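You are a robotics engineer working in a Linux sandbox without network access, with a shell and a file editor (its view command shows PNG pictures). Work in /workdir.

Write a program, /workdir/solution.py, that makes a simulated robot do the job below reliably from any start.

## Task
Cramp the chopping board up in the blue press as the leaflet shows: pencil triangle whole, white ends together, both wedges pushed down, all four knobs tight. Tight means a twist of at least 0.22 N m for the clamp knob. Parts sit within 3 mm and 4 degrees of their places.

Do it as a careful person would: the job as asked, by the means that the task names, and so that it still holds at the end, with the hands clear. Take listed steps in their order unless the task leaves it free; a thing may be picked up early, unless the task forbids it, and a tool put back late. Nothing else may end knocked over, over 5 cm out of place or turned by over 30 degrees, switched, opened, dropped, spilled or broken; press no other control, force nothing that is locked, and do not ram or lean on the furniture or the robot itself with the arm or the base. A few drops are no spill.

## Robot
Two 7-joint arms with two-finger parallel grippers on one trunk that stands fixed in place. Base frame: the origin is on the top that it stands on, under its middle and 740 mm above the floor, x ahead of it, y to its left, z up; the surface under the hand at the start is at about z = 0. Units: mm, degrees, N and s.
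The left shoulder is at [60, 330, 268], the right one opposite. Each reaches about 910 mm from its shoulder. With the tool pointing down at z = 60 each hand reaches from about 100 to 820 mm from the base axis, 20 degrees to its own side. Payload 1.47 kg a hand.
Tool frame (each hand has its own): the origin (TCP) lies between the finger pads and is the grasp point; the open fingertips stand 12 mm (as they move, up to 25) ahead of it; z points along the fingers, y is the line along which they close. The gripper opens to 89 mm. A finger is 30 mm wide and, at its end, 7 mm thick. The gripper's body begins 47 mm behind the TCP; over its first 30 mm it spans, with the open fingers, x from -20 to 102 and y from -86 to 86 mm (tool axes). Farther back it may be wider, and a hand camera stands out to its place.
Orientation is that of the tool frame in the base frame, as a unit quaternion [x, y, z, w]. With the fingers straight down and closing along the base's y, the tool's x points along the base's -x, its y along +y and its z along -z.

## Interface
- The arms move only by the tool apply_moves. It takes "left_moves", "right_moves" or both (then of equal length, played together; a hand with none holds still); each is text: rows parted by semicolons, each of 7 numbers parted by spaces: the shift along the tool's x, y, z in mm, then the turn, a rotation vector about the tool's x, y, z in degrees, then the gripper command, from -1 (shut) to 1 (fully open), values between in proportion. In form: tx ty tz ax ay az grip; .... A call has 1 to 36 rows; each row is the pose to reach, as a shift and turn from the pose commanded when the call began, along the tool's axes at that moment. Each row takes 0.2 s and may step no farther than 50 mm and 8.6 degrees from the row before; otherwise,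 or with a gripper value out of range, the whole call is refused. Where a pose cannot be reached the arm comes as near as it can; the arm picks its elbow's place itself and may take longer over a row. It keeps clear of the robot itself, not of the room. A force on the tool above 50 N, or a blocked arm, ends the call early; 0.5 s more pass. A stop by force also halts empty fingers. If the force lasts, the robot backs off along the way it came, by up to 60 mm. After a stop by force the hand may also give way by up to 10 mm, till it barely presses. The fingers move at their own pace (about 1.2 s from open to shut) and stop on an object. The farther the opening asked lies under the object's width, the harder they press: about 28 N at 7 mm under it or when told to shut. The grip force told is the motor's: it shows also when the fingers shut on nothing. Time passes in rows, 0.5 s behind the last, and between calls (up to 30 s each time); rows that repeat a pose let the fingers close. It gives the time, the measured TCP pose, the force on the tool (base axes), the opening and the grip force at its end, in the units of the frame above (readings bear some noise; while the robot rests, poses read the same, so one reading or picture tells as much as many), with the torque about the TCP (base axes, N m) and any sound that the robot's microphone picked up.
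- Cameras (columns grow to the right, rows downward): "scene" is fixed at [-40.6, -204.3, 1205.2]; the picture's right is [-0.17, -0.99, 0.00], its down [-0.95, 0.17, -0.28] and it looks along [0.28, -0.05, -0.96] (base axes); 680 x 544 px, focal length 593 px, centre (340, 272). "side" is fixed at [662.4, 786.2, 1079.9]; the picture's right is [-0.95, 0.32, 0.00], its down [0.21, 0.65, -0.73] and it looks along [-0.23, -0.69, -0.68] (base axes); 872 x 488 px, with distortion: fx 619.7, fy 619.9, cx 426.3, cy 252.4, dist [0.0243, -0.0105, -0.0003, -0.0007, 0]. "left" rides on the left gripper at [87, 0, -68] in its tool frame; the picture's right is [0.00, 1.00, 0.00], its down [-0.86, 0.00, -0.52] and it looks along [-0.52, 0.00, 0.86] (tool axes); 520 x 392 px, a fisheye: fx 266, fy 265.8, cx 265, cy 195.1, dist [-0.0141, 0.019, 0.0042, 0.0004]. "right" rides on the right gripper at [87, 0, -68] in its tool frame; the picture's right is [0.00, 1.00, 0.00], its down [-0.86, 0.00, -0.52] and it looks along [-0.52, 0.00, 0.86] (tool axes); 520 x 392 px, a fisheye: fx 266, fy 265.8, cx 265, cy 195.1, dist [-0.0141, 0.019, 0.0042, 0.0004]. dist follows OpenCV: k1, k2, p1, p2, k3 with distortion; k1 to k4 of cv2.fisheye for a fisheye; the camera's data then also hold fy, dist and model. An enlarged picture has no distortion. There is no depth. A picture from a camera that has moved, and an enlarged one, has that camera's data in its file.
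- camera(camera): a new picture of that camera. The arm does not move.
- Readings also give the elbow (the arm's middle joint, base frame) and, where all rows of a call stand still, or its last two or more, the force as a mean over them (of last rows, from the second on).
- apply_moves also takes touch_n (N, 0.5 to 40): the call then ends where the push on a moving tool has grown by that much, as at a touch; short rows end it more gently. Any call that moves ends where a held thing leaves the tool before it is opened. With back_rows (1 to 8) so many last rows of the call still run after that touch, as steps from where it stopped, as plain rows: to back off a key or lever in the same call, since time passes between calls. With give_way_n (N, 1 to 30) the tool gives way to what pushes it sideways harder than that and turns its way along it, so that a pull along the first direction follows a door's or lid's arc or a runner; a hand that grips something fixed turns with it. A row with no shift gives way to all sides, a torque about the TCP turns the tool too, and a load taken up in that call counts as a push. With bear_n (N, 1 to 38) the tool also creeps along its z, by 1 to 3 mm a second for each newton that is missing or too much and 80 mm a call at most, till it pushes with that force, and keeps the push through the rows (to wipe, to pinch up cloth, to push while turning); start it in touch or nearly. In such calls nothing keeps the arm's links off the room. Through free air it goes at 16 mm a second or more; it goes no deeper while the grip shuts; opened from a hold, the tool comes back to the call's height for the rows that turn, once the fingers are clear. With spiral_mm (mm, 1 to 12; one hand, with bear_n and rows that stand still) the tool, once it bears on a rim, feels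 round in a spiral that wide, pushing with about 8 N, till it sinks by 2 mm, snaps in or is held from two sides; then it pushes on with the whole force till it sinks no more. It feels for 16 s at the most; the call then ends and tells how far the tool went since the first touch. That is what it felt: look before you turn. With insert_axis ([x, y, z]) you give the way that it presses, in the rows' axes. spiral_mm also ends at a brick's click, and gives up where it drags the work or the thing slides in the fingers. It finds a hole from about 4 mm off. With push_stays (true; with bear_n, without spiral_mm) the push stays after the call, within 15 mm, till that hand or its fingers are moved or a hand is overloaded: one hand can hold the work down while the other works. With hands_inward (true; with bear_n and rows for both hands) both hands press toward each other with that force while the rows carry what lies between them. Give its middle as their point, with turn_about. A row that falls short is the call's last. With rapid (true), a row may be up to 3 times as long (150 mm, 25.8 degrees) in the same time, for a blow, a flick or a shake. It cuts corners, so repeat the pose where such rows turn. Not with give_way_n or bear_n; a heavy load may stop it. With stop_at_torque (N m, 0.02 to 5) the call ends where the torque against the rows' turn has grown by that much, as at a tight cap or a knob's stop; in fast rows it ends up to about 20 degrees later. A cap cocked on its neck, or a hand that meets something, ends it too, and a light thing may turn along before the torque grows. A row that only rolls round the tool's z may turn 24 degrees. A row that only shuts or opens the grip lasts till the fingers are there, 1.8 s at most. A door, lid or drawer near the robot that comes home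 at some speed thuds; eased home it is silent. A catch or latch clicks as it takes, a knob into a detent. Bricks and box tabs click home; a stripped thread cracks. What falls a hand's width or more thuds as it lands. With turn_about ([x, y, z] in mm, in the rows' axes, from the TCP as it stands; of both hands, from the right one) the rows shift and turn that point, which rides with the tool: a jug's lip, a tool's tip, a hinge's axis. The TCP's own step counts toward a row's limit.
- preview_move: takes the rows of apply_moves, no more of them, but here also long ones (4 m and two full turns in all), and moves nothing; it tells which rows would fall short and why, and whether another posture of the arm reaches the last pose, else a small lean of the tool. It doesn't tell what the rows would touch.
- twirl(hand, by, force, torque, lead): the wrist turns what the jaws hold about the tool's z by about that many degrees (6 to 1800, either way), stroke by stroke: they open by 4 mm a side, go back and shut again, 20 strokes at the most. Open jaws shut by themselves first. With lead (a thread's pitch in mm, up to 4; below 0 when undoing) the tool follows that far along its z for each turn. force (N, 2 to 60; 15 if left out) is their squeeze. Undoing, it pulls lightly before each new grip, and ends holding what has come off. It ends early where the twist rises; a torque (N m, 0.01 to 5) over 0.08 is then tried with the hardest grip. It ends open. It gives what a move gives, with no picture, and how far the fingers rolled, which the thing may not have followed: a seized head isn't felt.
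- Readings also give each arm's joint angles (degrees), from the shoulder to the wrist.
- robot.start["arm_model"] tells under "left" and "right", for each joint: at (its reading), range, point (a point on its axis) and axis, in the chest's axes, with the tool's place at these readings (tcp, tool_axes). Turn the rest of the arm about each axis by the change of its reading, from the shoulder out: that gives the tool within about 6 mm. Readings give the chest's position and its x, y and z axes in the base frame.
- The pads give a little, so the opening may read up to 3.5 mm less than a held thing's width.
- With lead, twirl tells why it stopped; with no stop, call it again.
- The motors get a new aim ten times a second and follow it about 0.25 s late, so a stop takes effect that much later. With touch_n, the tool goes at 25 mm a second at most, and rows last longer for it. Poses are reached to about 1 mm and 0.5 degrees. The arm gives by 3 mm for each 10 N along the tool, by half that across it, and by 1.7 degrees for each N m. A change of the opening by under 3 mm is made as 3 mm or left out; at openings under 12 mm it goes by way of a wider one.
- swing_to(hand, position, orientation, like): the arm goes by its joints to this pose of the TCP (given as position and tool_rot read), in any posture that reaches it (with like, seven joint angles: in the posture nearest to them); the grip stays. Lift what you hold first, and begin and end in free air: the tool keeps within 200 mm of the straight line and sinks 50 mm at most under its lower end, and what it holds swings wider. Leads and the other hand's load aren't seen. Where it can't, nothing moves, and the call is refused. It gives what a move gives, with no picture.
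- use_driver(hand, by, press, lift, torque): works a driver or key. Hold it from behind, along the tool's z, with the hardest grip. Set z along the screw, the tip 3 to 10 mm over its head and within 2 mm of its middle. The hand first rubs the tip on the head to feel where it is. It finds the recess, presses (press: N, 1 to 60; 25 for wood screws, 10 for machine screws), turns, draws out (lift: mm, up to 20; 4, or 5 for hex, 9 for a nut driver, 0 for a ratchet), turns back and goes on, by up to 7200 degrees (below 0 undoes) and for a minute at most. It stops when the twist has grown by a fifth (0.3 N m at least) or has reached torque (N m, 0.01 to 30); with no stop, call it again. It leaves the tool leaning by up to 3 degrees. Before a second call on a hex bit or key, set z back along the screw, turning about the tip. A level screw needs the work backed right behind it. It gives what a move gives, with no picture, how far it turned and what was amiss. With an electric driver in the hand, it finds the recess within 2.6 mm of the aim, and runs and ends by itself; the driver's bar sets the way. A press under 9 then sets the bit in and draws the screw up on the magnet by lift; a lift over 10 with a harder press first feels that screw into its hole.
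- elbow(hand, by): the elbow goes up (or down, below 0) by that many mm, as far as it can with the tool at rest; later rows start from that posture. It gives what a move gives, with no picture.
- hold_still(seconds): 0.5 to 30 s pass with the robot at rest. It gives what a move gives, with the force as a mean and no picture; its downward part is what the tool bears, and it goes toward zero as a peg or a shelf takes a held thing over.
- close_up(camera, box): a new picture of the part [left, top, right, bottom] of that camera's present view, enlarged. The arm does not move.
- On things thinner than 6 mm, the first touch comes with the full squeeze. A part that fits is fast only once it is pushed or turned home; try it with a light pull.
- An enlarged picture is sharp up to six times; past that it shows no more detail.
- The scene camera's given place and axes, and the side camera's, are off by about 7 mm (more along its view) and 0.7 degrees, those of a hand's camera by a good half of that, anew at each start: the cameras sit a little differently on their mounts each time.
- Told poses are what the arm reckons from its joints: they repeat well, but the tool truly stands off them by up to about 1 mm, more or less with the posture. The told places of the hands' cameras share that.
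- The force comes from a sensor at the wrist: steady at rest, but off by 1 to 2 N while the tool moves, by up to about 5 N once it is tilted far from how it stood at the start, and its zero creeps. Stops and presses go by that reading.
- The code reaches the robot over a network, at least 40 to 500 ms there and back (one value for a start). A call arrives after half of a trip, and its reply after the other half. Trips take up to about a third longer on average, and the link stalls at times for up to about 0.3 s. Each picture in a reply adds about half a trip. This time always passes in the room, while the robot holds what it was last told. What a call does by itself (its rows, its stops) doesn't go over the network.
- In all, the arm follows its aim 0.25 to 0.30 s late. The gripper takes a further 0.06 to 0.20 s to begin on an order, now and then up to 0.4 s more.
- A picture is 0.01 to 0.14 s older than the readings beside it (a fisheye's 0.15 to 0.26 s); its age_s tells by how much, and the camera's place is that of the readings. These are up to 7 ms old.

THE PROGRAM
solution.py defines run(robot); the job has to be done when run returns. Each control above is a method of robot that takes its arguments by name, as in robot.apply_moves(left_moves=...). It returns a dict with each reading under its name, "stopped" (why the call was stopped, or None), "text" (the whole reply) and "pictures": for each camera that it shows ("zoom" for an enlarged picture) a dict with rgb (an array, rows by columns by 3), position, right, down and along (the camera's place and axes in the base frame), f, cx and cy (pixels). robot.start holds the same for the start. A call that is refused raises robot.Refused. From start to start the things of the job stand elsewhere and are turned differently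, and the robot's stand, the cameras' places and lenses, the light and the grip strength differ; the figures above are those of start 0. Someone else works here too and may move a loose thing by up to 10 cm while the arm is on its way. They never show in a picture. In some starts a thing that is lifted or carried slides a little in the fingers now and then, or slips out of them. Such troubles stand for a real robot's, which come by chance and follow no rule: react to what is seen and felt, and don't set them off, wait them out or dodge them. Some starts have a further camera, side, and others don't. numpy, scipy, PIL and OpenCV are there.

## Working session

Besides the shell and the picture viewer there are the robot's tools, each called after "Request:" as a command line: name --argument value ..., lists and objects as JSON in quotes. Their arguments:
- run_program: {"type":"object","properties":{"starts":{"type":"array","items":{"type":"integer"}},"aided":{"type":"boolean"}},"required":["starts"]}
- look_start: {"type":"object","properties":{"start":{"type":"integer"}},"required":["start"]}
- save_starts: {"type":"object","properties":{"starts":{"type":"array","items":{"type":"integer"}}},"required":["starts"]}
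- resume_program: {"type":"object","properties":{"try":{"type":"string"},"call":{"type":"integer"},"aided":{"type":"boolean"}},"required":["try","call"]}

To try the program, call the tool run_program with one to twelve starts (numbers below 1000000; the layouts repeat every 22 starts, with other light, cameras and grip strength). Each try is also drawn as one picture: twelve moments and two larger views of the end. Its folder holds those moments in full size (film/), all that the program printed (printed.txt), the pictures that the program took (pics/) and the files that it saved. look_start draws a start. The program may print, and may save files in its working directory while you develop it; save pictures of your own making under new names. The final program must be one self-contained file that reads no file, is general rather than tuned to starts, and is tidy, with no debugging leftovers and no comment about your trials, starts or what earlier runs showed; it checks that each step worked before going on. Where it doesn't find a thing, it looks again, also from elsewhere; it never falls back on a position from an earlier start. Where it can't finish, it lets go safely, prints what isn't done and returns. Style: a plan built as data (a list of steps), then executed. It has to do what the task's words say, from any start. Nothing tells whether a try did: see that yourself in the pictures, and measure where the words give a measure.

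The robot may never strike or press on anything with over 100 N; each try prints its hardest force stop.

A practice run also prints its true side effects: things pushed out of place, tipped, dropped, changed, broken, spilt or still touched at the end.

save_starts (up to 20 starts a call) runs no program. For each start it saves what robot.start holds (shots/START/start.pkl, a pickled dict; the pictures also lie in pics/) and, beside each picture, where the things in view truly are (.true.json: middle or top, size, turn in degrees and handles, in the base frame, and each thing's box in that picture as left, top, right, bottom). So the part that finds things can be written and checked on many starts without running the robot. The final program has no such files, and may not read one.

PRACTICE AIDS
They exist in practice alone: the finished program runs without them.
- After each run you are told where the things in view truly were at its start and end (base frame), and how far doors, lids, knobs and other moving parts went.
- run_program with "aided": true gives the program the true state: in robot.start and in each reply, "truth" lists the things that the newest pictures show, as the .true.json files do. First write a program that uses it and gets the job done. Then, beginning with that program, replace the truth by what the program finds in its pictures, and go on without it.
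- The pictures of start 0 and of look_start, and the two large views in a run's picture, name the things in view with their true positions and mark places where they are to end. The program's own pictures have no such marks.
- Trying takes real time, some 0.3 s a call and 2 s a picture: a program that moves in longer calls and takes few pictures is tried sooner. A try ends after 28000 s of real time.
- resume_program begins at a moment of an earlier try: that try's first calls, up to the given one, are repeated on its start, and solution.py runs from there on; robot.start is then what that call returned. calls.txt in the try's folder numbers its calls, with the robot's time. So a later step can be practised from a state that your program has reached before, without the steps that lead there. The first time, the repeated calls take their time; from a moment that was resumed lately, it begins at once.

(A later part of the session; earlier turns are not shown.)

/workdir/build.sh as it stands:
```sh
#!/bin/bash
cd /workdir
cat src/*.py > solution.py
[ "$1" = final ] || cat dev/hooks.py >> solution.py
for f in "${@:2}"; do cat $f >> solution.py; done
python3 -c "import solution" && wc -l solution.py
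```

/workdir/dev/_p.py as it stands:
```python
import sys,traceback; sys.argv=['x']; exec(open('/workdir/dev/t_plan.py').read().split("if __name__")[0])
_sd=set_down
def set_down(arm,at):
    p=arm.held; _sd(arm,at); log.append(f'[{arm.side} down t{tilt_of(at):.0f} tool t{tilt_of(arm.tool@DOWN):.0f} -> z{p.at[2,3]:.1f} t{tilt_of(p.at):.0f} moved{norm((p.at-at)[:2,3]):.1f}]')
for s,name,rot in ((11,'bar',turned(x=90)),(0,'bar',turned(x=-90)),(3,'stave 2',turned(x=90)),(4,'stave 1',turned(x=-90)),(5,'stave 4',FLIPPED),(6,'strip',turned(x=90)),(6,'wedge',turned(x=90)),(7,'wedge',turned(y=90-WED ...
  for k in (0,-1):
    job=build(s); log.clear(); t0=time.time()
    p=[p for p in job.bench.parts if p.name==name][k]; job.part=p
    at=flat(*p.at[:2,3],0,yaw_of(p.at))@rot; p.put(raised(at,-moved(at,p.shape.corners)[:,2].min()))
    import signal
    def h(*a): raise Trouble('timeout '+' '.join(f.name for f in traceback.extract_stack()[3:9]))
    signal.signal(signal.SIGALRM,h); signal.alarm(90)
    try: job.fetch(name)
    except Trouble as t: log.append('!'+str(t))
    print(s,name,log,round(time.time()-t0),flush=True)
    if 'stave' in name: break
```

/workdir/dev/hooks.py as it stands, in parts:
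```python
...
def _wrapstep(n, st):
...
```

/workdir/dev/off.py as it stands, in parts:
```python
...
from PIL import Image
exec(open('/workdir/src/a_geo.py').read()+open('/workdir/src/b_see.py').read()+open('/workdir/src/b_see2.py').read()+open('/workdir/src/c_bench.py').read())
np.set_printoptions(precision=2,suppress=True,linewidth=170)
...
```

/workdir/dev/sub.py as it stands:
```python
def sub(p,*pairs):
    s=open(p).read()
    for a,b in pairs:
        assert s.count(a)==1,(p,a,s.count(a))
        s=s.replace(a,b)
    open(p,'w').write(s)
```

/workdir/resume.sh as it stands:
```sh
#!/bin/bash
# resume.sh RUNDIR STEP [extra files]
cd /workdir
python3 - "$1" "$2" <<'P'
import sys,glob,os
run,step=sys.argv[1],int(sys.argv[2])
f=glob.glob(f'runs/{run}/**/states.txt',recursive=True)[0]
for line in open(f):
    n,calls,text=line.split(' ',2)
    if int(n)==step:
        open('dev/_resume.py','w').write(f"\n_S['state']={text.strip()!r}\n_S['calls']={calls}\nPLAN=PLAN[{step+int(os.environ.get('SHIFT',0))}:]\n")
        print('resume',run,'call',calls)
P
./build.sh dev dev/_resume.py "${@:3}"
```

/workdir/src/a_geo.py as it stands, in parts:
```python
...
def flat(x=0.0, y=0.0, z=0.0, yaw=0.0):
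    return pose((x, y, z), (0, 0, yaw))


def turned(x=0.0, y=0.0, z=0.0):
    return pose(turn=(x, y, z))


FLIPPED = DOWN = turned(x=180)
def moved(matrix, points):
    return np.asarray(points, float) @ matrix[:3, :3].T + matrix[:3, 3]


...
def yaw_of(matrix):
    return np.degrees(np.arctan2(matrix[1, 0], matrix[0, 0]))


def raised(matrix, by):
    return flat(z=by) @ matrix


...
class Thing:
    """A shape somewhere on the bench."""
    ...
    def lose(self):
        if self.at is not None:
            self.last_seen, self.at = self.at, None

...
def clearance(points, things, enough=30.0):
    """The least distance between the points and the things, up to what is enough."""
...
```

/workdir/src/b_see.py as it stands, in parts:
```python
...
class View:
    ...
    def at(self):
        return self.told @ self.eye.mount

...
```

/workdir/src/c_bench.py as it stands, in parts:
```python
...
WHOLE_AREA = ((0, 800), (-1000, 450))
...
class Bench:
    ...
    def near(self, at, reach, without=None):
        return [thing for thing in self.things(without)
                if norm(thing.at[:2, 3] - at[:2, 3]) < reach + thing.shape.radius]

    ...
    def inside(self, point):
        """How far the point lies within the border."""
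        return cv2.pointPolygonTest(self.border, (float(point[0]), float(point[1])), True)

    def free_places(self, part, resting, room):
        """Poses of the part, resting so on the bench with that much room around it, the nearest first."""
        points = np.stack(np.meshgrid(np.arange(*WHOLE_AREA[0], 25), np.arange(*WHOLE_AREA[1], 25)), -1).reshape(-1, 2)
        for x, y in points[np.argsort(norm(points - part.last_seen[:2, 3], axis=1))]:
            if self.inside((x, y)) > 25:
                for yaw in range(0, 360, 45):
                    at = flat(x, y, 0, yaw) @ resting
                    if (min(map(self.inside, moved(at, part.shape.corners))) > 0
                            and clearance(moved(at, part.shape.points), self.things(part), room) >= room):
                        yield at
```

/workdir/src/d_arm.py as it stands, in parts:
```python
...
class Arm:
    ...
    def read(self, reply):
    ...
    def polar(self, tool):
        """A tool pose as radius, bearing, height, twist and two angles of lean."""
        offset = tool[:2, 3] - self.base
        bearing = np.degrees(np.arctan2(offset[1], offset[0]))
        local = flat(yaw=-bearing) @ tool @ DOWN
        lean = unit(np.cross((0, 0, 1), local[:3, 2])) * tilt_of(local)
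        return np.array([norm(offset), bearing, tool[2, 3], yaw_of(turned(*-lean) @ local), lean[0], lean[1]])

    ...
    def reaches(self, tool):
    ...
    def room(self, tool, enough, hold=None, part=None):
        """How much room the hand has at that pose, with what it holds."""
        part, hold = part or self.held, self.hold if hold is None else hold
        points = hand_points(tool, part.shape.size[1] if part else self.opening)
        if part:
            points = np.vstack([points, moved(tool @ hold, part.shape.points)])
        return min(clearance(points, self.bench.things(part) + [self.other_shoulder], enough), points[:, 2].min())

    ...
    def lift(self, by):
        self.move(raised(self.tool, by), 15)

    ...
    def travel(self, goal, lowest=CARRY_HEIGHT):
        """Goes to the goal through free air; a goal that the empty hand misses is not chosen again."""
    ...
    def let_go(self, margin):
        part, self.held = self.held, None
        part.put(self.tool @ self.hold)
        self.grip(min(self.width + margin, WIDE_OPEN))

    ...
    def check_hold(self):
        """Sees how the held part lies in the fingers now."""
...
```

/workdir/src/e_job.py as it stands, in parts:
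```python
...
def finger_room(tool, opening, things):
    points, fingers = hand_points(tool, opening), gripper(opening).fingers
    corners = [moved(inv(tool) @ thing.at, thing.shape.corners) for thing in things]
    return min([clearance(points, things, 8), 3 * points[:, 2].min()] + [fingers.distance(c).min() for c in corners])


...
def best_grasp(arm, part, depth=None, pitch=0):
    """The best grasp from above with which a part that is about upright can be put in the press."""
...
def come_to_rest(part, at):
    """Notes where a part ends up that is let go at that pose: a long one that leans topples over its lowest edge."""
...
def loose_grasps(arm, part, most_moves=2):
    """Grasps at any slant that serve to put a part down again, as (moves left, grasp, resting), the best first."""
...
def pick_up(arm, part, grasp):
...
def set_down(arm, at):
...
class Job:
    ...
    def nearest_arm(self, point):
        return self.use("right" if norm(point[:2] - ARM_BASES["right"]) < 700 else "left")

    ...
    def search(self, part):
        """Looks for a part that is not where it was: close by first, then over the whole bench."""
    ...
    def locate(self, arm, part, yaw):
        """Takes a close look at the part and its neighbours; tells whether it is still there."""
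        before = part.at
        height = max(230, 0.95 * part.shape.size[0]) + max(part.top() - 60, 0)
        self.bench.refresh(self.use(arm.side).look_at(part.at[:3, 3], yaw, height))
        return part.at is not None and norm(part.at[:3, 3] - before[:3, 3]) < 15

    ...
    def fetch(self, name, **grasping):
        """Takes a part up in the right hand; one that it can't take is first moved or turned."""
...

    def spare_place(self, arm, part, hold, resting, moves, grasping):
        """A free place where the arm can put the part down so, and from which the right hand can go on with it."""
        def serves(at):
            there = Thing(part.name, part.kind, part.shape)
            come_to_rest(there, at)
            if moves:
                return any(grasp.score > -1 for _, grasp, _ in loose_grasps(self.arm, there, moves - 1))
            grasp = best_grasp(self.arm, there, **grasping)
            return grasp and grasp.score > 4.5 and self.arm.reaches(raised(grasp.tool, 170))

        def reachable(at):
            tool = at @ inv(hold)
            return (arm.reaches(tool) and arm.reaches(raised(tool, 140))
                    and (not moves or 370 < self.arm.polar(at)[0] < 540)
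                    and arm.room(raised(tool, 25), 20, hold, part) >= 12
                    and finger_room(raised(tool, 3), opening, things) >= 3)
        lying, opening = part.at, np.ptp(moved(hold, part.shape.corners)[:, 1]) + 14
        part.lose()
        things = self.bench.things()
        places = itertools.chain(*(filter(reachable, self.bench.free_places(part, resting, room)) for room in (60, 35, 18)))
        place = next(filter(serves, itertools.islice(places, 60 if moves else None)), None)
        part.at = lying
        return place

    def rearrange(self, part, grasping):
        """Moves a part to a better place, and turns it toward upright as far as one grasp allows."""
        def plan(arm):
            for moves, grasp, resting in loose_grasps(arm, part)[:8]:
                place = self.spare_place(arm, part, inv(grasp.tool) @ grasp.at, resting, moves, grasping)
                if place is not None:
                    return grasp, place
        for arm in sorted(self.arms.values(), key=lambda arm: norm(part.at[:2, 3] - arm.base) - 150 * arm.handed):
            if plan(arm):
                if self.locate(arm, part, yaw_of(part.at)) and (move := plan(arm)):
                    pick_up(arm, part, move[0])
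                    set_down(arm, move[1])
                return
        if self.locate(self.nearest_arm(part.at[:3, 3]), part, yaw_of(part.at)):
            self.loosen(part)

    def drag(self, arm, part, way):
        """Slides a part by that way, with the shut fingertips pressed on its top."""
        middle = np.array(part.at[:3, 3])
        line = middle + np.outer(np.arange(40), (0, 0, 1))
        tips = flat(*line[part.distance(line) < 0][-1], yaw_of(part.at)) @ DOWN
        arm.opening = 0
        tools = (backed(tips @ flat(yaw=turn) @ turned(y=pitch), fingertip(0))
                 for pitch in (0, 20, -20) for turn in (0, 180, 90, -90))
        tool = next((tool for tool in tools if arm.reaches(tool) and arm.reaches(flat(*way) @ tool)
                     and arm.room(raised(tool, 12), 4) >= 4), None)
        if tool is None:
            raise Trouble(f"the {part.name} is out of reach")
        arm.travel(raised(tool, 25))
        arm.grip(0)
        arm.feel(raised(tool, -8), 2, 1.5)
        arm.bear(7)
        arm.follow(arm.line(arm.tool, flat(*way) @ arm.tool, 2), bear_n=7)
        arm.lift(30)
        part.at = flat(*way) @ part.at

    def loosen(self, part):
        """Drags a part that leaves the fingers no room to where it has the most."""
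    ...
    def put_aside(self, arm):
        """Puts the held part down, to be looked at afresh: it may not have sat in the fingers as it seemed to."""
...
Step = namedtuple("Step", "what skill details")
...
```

```bash
cd /workdir && python3 - <<'E'
import sys; sys.path.insert(0,'dev')
from sub import sub
s=open('src/e_job.py').read()
a=s.index('    def rearrange'); b=s.index('    def drag')
s=s[:a]+'''    def rearrange(self, part, grasping):
        """Moves a part to a better place, and turns it toward upright as far as one grasp allows."""
        def plan(arms):
            ways = [(7.5 * moves - grasp.score + 3 * rank, arm, moves, grasp, resting)
                    for rank, arm in enumerate(arms) for moves, grasp, resting in loose_grasps(arm, part)[:8]]
            for _, arm, moves, grasp, resting in sorted(ways, key=lambda way: way[0]):
                place = self.spare_place(arm, part, inv(grasp.tool) @ grasp.at, resting, moves, grasping)
                if place is not None:
                    return arm, grasp, place
        move = plan(sorted(self.arms.values(), key=lambda arm: norm(part.at[:2, 3] - arm.base) - 150 * arm.handed))
        arm = move[0] if move else self.nearest_arm(part.at[:3, 3])
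        if not self.locate(arm, part, yaw_of(part.at)):
            return
        if move is None:
            self.loosen(part)
        elif move := plan([arm]):
            pick_up(arm, part, move[1])
            set_down(arm, move[2])

'''+s[b:]
open('src/e_job.py','w').write(s)
sub('src/e_job.py',("grasp.score > -1 for _, grasp, _ in","grasp.score > 0.5 for _, grasp, _ in"))
sub('src/c_bench.py',("if self.inside((x, y)) > 25:","if self.inside((x, y)) > 25 and norm((x, y) - part.last_seen[:2, 3]) > 45:"))
s=open('dev/_p.py').read()
s=s.replace("p=[p for p in job.bench.parts if p.name==name][k]; job.part=p","p=[p for p in job.bench.parts if p.name==name][k]; job.part=p\n    for q in job.bench.parts[:{'bar':10,'knob':12,'wedge':8}.get(name,0)]: q.at=None")
s=s.replace("for s,name,rot in (","for s,name,rot in [").replace("(9,'knob',FLIPPED)):","(9,'knob',FLIPPED),(2,'stave 1',FLIPPED),(1,'stave 2',FLIPPED),(12,'stave 6',FLIPPED),(16,'stave 3',FLIPPED)][int(PART)::2]:").replace("import sys,traceback;","import sys,traceback; PART=sys.argv[1];")
open('dev/_p.py','w').write(s)
E
timeout 570 python3 dev/_p.py 0 > v/a.txt & timeout 570 python3 dev/_p.py 1 > v/b.txt; wait; cat v/a.txt v/b.txt | sed -E 's/ -> z[0-9.]+ t[0-9]+ moved[0-9.]+//g; s/rearrange://g' | cut -c1-260
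```

```text
11 bar ['bar(376,195)', '[right down t138 tool t48]'] 7
11 bar ['bar(509,-773)', '[right down t138 tool t48]'] 1
3 stave 2 ['stave 2(277,-33)', '[right down t90 tool t55]', 'stave 2(175,175)', '!timeout rearrange plan spare_place free_places clearance distance'] 90
5 stave 4 ['stave 4(195,136)', '[right down t90 tool t45]', 'stave 4(150,125)', '[left down t42 tool t57]'] 51
6 wedge ['wedge(553,105)', '[right down t0 tool t55]'] 2
6 wedge ['wedge(633,63)', '[right down t90 tool t0]', 'wedge(375,75)', '[right down t0 tool t55]'] 3
8 knob ['knob(435,-519)', '[right down t0 tool t39]'] 1
8 knob ['knob(291,282)', '[left down t0 tool t39]'] 1
2 stave 1 ['stave 1(315,-595)', '[right down t90 tool t55]', 'stave 1(375,-625)', '[right down t90 tool t0]', 'stave 1(425,-625)', '[right down t0 tool t45]'] 45
12 stave 6 ['stave 6(315,55)', '[right down t90 tool t45]', 'stave 6(400,75)', '[right down t0 tool t45]'] 35
0 bar ['bar(297,191)', '[right down t138 tool t48]'] 10
0 bar ['bar(485,-821)', '[right down t138 tool t48]'] 6
4 stave 1 ['stave 1(292,-600)', '[right down t42 tool t48]'] 16
6 strip ['strip(515,-137)', '[right down t90 tool t45]', 'strip(500,-200)', '[right down t0 tool t45]'] 40
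6 strip ['strip(518,-393)', '[right down t90 tool t45]', 'strip(525,-450)', '[right down t180 tool t45]'] 24
7 wedge ['wedge(524,-240)', '[right down t0 tool t50]'] 4
7 wedge ['wedge(527,-77)', 'loosen:wedge(527,-77)', 'wedge(444,-111)', '[right down t0 tool t50]'] 3
9 knob ['knob(585,-479)', '[right down t180 tool t15]', 'knob(425,-550)', '[right down t90 tool t35]', 'knob(425,-600)', '[right down t0 tool t55]'] 10
9 knob ['knob(550,133)', '[left down t90 tool t35]', 'knob(375,100)', '[right down t0 tool t55]'] 5
1 stave 2 ['stave 2(330,-10)', '[right down t90 tool t55]', 'stave 2(375,-25)', '[right down t0 tool t45]'] 51
16 stave 3 ['stave 3(225,-481)', '[right down t90 tool t55]', 'stave 3(375,-550)', '[right down t90 tool t0]', 'stave 3(475,-500)', '!timeout rearrange plan spare_place free_places inside h'] 90
```

```bash
cd /workdir && python3 - <<'E'
import sys; sys.path.insert(0,'dev')
from sub import sub
sub('src/c_bench.py',("if self.inside((x, y)) > 25 and norm((x, y) - part.last_seen[:2, 3]) > 45:","if self.inside((x, y)) > 25:"),
("for yaw in range(0, 360, 45):","for yaw in range(0, 360, 45 if room > 20 else 15):"))
s=open('src/e_job.py').read()
a=s.index('    def spare_place'); b=s.index('    def rearrange')
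s=s[:a]+'''    def spare_place(self, arm, part, hold, resting, moves, grasping):
        """A free place where the arm can put the part down so, and from which the right hand can go on with it."""
        def serves(at, room):
            there = Thing(part.name, part.kind, part.shape)
            come_to_rest(there, at)
            if moves:
                return any(grasp.score > 0.5 for _, grasp, _ in loose_grasps(self.arm, there, moves - 1))
            grasp = best_grasp(self.arm, there, **grasping)
            return grasp and grasp.score > min(room / 8, 4.5) and self.arm.reaches(raised(grasp.tool, 170))

        def reachable(at):
            tool = at @ inv(hold)
            handy = 370 < self.arm.polar(at)[0] < 540 and norm((at - part.last_seen)[:2, 3]) > 45
            return ((handy or not moves) and arm.reaches(tool) and arm.reaches(raised(tool, 140))
                    and arm.room(raised(tool, 25), 12, hold, part) >= 12
                    and finger_room(raised(tool, 3), opening, things) >= 3)
        lying, opening = part.at, np.ptp(moved(hold, part.shape.corners)[:, 1]) + 14
        part.lose()
        things = self.bench.things()
        places = ((at, room) for room in (60, 36, 12) for at in self.bench.free_places(part, resting, room) if reachable(at))
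        place = next((at for at, room in itertools.islice(places, 60 if moves else None) if serves(at, room)), None)
        part.at = lying
        return place

'''+s[b:]
open('src/e_job.py','w').write(s)
s=open('src/c_bench.py').read()
a=s.index('    def free_places')
s=s[:a]+'''    def free_places(self, part, resting, room):
        """Poses of the part, resting so on the bench with that much room around it, the nearest first."""
        points = np.stack(np.meshgrid(*(np.arange(*span, 25) for span in WHOLE_AREA)), -1).reshape(-1, 2)
        for x, y in points[np.argsort(norm(points - part.last_seen[:2, 3], axis=1))]:
            things = self.near(flat(x, y), part.shape.radius + room, part)
            if self.inside((x, y)) > 25 and clearance(np.array([(x, y, 8)]), things, room + 8) >= room + 8:
                for yaw in range(0, 360, 45 if room > 20 else 15):
                    at = flat(x, y, 0, yaw) @ resting
                    if (min(map(self.inside, moved(at, part.shape.corners))) > 0
                            and clearance(moved(at, part.shape.points), things, room) >= room):
                        yield at


'''
open('src/c_bench.py','w').write(s)
E
timeout 570 python3 dev/_p.py 0 > v/a.txt & timeout 570 python3 dev/_p.py 1 > v/b.txt; wait; cat v/a.txt v/b.txt | sed -E 's/ -> z[0-9.]+ t[0-9]+ moved[0-9.]+//g; s/rearrange://g' | cut -c1-200 | grep -E 'stave|strip|!'
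```

```text
3 stave 2 ['stave 2(277,-33)', '[right down t42 tool t48]'] 5
5 stave 4 ['stave 4(195,136)', '[right down t90 tool t45]', 'stave 4(150,125)', '[left down t42 tool t57]'] 19
2 stave 1 ['stave 1(315,-595)', '[right down t90 tool t55]', 'stave 1(375,-625)', '[right down t90 tool t0]', 'stave 1(425,-625)', '[right down t0 tool t45]'] 14
12 stave 6 ['stave 6(315,55)', '[right down t90 tool t45]', 'stave 6(400,75)', '[right down t0 tool t45]'] 13
4 stave 1 ['stave 1(292,-600)', '[right down t42 tool t48]'] 3
6 strip ['strip(515,-137)', '[right down t90 tool t45]', 'strip(500,-200)', '[right down t0 tool t45]'] 28
6 strip ['strip(518,-393)', '[right down t90 tool t45]', 'strip(525,-450)', '[right down t180 tool t45]'] 14
1 stave 2 ['stave 2(330,-10)', '[right down t90 tool t55]', 'stave 2(375,0)', '[right down t0 tool t45]'] 19
16 stave 3 ['stave 3(225,-481)', '[right down t90 tool t55]', 'stave 3(375,-550)', '[right down t0 tool t45]'] 8
```

```bash
cd /workdir && cat > dev/_x.py <<'E'
def _spill(job, name, turn, height):
    arm = job.arm
    job.fetch(name); part = job.part; old = part.last_seen
    tool = flat(*old[:2, 3], height, yaw_of(old)) @ turn @ inv(arm.hold)
    if not arm.reaches(tool): tool = flat(*old[:2, 3], height, yaw_of(old)) @ inv(turn) @ inv(arm.hold)
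    arm.travel(raised(tool, 60)); arm.move(tool); arm.let_go(40); part.lose(); arm.lift(80)
def _right(job, name):
    job.fetch(name); part = job.part; job.arm.check_hold(); job.put_aside(job.arm); job.search(part); job.part = None
PLAN = [_wrapstep(50 + k, st) for k, st in enumerate(
    Step(w, f, d) for name, turn, h in (('bar', turned(x=72), 45), ('stave 5', turned(x=78), 50), ('wedge', turned(y=70), 50), ('knob', turned(y=75), 55), ('wedge', turned(x=70), 55), ('strip', turned(x=70), 45))
    for w, f, d in (('spill', _spill, dict(name=name, turn=turn, height=h)), ('right', _right, dict(name=name))))]
E
./resume.sh 026_start17 1 dev/_x.py
```

```text
resume 026_start17 call 46
2057 solution.py
```

Request:
resume_program --try "026_start17" --call 46

```text
start 17: the program ran to its end; ended at 276 s after 69 calls; force stops 0; side effects: none; picture: runs/028_start17/film.png
truly, at the start (base frame, mm): marked stave middle [299.0, -593.0, 10.0], turned -89.0 degrees; marked stave middle [323.0, -39.0, 10.0], turned 90.0 degrees; marked stave middle [305.0, -522.0, 10.0], turned -86.0 degrees; marked stave middle [283.0, 131.0, 10.0], turned -91.0 degrees; marked stave middle [323.0, -662.0, 10.0], turned 92.0 degrees; marked stave middle [312.0, 29.0, 10.0], turned -90.0 degrees; green packing strip middle [473.0, -224.0, 9.0], turned 0.0 degrees; clamping bar middle [399.0, 187.0, 11.0], turned 0.0 degrees; red wedge middle [290.0, 309.0, 30.0], turned -132.0 degrees; green packing strip middle [548.0, -214.0, 9.0], turned -177.0 degrees; clamping bar middle [380.0, -744.0, 11.0], turned -177.0 degrees; red wedge middle [533.0, -77.0, 30.0], turned 68.0 degrees; clamp knob middle [568.0, -650.0, 15.0], turned 85.0 degrees; clamp knob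 middle [532.0, -477.0, 15.0], turned -136.0 degrees; clamp knob middle [491.0, -664.0, 15.0], turned -48.0 degrees; clamp knob middle [498.0, 131.0, 15.0], turned -110.0 degrees
truly, at the end (base frame, mm): marked stave middle [299.0, -593.0, 10.0], turned -89.0 degrees; marked stave middle [323.0, -39.0, 10.0], turned 90.0 degrees; marked stave middle [305.0, -522.0, 10.0], turned -86.0 degrees; marked stave middle [283.0, 131.0, 10.0], turned -91.0 degrees; marked stave middle [321.0, -640.0, 10.0], turned 94.0 degrees; marked stave middle [312.0, 29.0, 10.0], turned -90.0 degrees; green packing strip middle [473.0, -224.0, 9.0], turned 0.0 degrees; clamping bar middle [399.0, 187.0, 11.0], turned 0.0 degrees; red wedge middle [290.0, 309.0, 30.0], turned -132.0 degrees; green packing strip middle [548.0, -214.0, 9.0], turned -177.0 degrees; clamping bar middle [385.0, -790.0, 11.0], turned -178.0 degrees; red wedge middle [533.0, -77.0, 30.0], turned 68.0 degrees; clamp knob middle [568.0, -650.0, 15.0], turned 85.0 degrees; clamp knob middle [532.0, -477.0, 15.0], turned -136.0 degrees; clamp knob middle [491.0, -664.0, 15.0], turned -48.0 degrees; clamp knob middle [498.0, 131.0, 15.0], turned -110.0 degrees
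```

```bash
cd /workdir && d=$(ls -d runs/028*); grep -v '^$' $d/printed.txt | grep -E '=====|!!|pick_up|set_down|search_near.*->|find_fallen|unwind|END|loosen' | sed -E 's/\[\] \[\[.*\]\]\) -> //' | cut -c1-150
```

```text
#46 t0 ===== 50 spill {'name': 'bar', 'turn': array([[ 1. ,  0. ,  0. ,  0. ],
#48 t115 >> pick_up(right bar(380.6,-742.3,11.0 y3.4 t0.0) G[5.9 (380.6,-742.3,33.2 y3.4 t0.0) o48])
!!TROUBLE the right arm fell short of its aim
#61 t144 ===== 50 spill {'name': 'bar', 'turn': array([[ 1. ,  0. ,  0. ,  0. ],
#65   unwind(right (395.5,-727.3,360.0 y0.1 t0.0)) -> None [-48.   9.  -2.  84.   0.  87. -50.]
#71   find_fallen(barNone [[0.80,(383.7,-764.7,11.0 y2.7 t0.0)],[0.80,(383.7,-764.7,11.0 y-177.3 t0.0)],[0.79,(383.6,-764.7,11.0 y-177.3 t0.0)],[0.79,
#77   find_fallen(barNone [[0.86,(383.6,-764.8,11.0 y2.8 t0.0)],[0.86,(383.6,-764.8,11.0 y-177.2 t0.0)],[0.81,(383.5,-764.8,11.0 y2.8 t0.0)],[0.81,(38
#77   search_near(barNone [ 382.6 -744.7   55.5]) -> True 
#79 t178 >> pick_up(right bar(383.8,-764.6,11.0 y2.8 t0.0) G[5.9 (383.8,-764.6,33.2 y2.8 t0.0) o48])
#88 t197 ===== 51 right {'name': 'bar'} real81
#94   find_fallen(barNone [[0.84,(385.3,-789.2,11.0 y-177.9 t0.0)],[0.83,(385.2,-789.2,11.0 y2.0 t0.0)],[0.80,(385.3,-789.2,11.0 y2.1 t0.0)],[0.80,(38
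#100   find_fallen(barNone [[0.88,(384.9,-789.3,11.0 y2.1 t0.0)],[0.88,(384.9,-789.3,11.0 y-177.9 t0.0)],[0.83,(384.8,-789.3,11.0 y-177.9 t0.0)],[0.83
#100   search_near(barNone [ 383.7 -764.4   45.2]) -> True 
#102 t221 >> pick_up(right bar(385.1,-789.2,11.0 y2.1 t0.0) G[5.9 (385.1,-789.2,33.2 y2.1 t0.0) o48])
!!TROUBLE there is no free place for the bar
!!TROUBLE there is no free place for the bar
!!TROUBLE there is no free place for the bar
!!TROUBLE there is no free place for the bar
!!TROUBLE there is no free place for the bar
!!TROUBLE there is no free place for the bar
!!TROUBLE there is no free place for the bar
!!TROUBLE there is no free place for the bar
END calls 115 pics 16 t276.1 real193
```

```bash
cd /workdir; ls; wc -l src/*
```

```text
build.sh
dev
log.sh
mont.py
pics
resume.sh
runs
shots
solution.py
src
start0
truth.json
v
  270 src/a_geo.py
  360 src/b_see.py
  116 src/b_see2.py
  165 src/c_bench.py
  283 src/d_arm.py
  741 src/e_job.py
 1935 total
```

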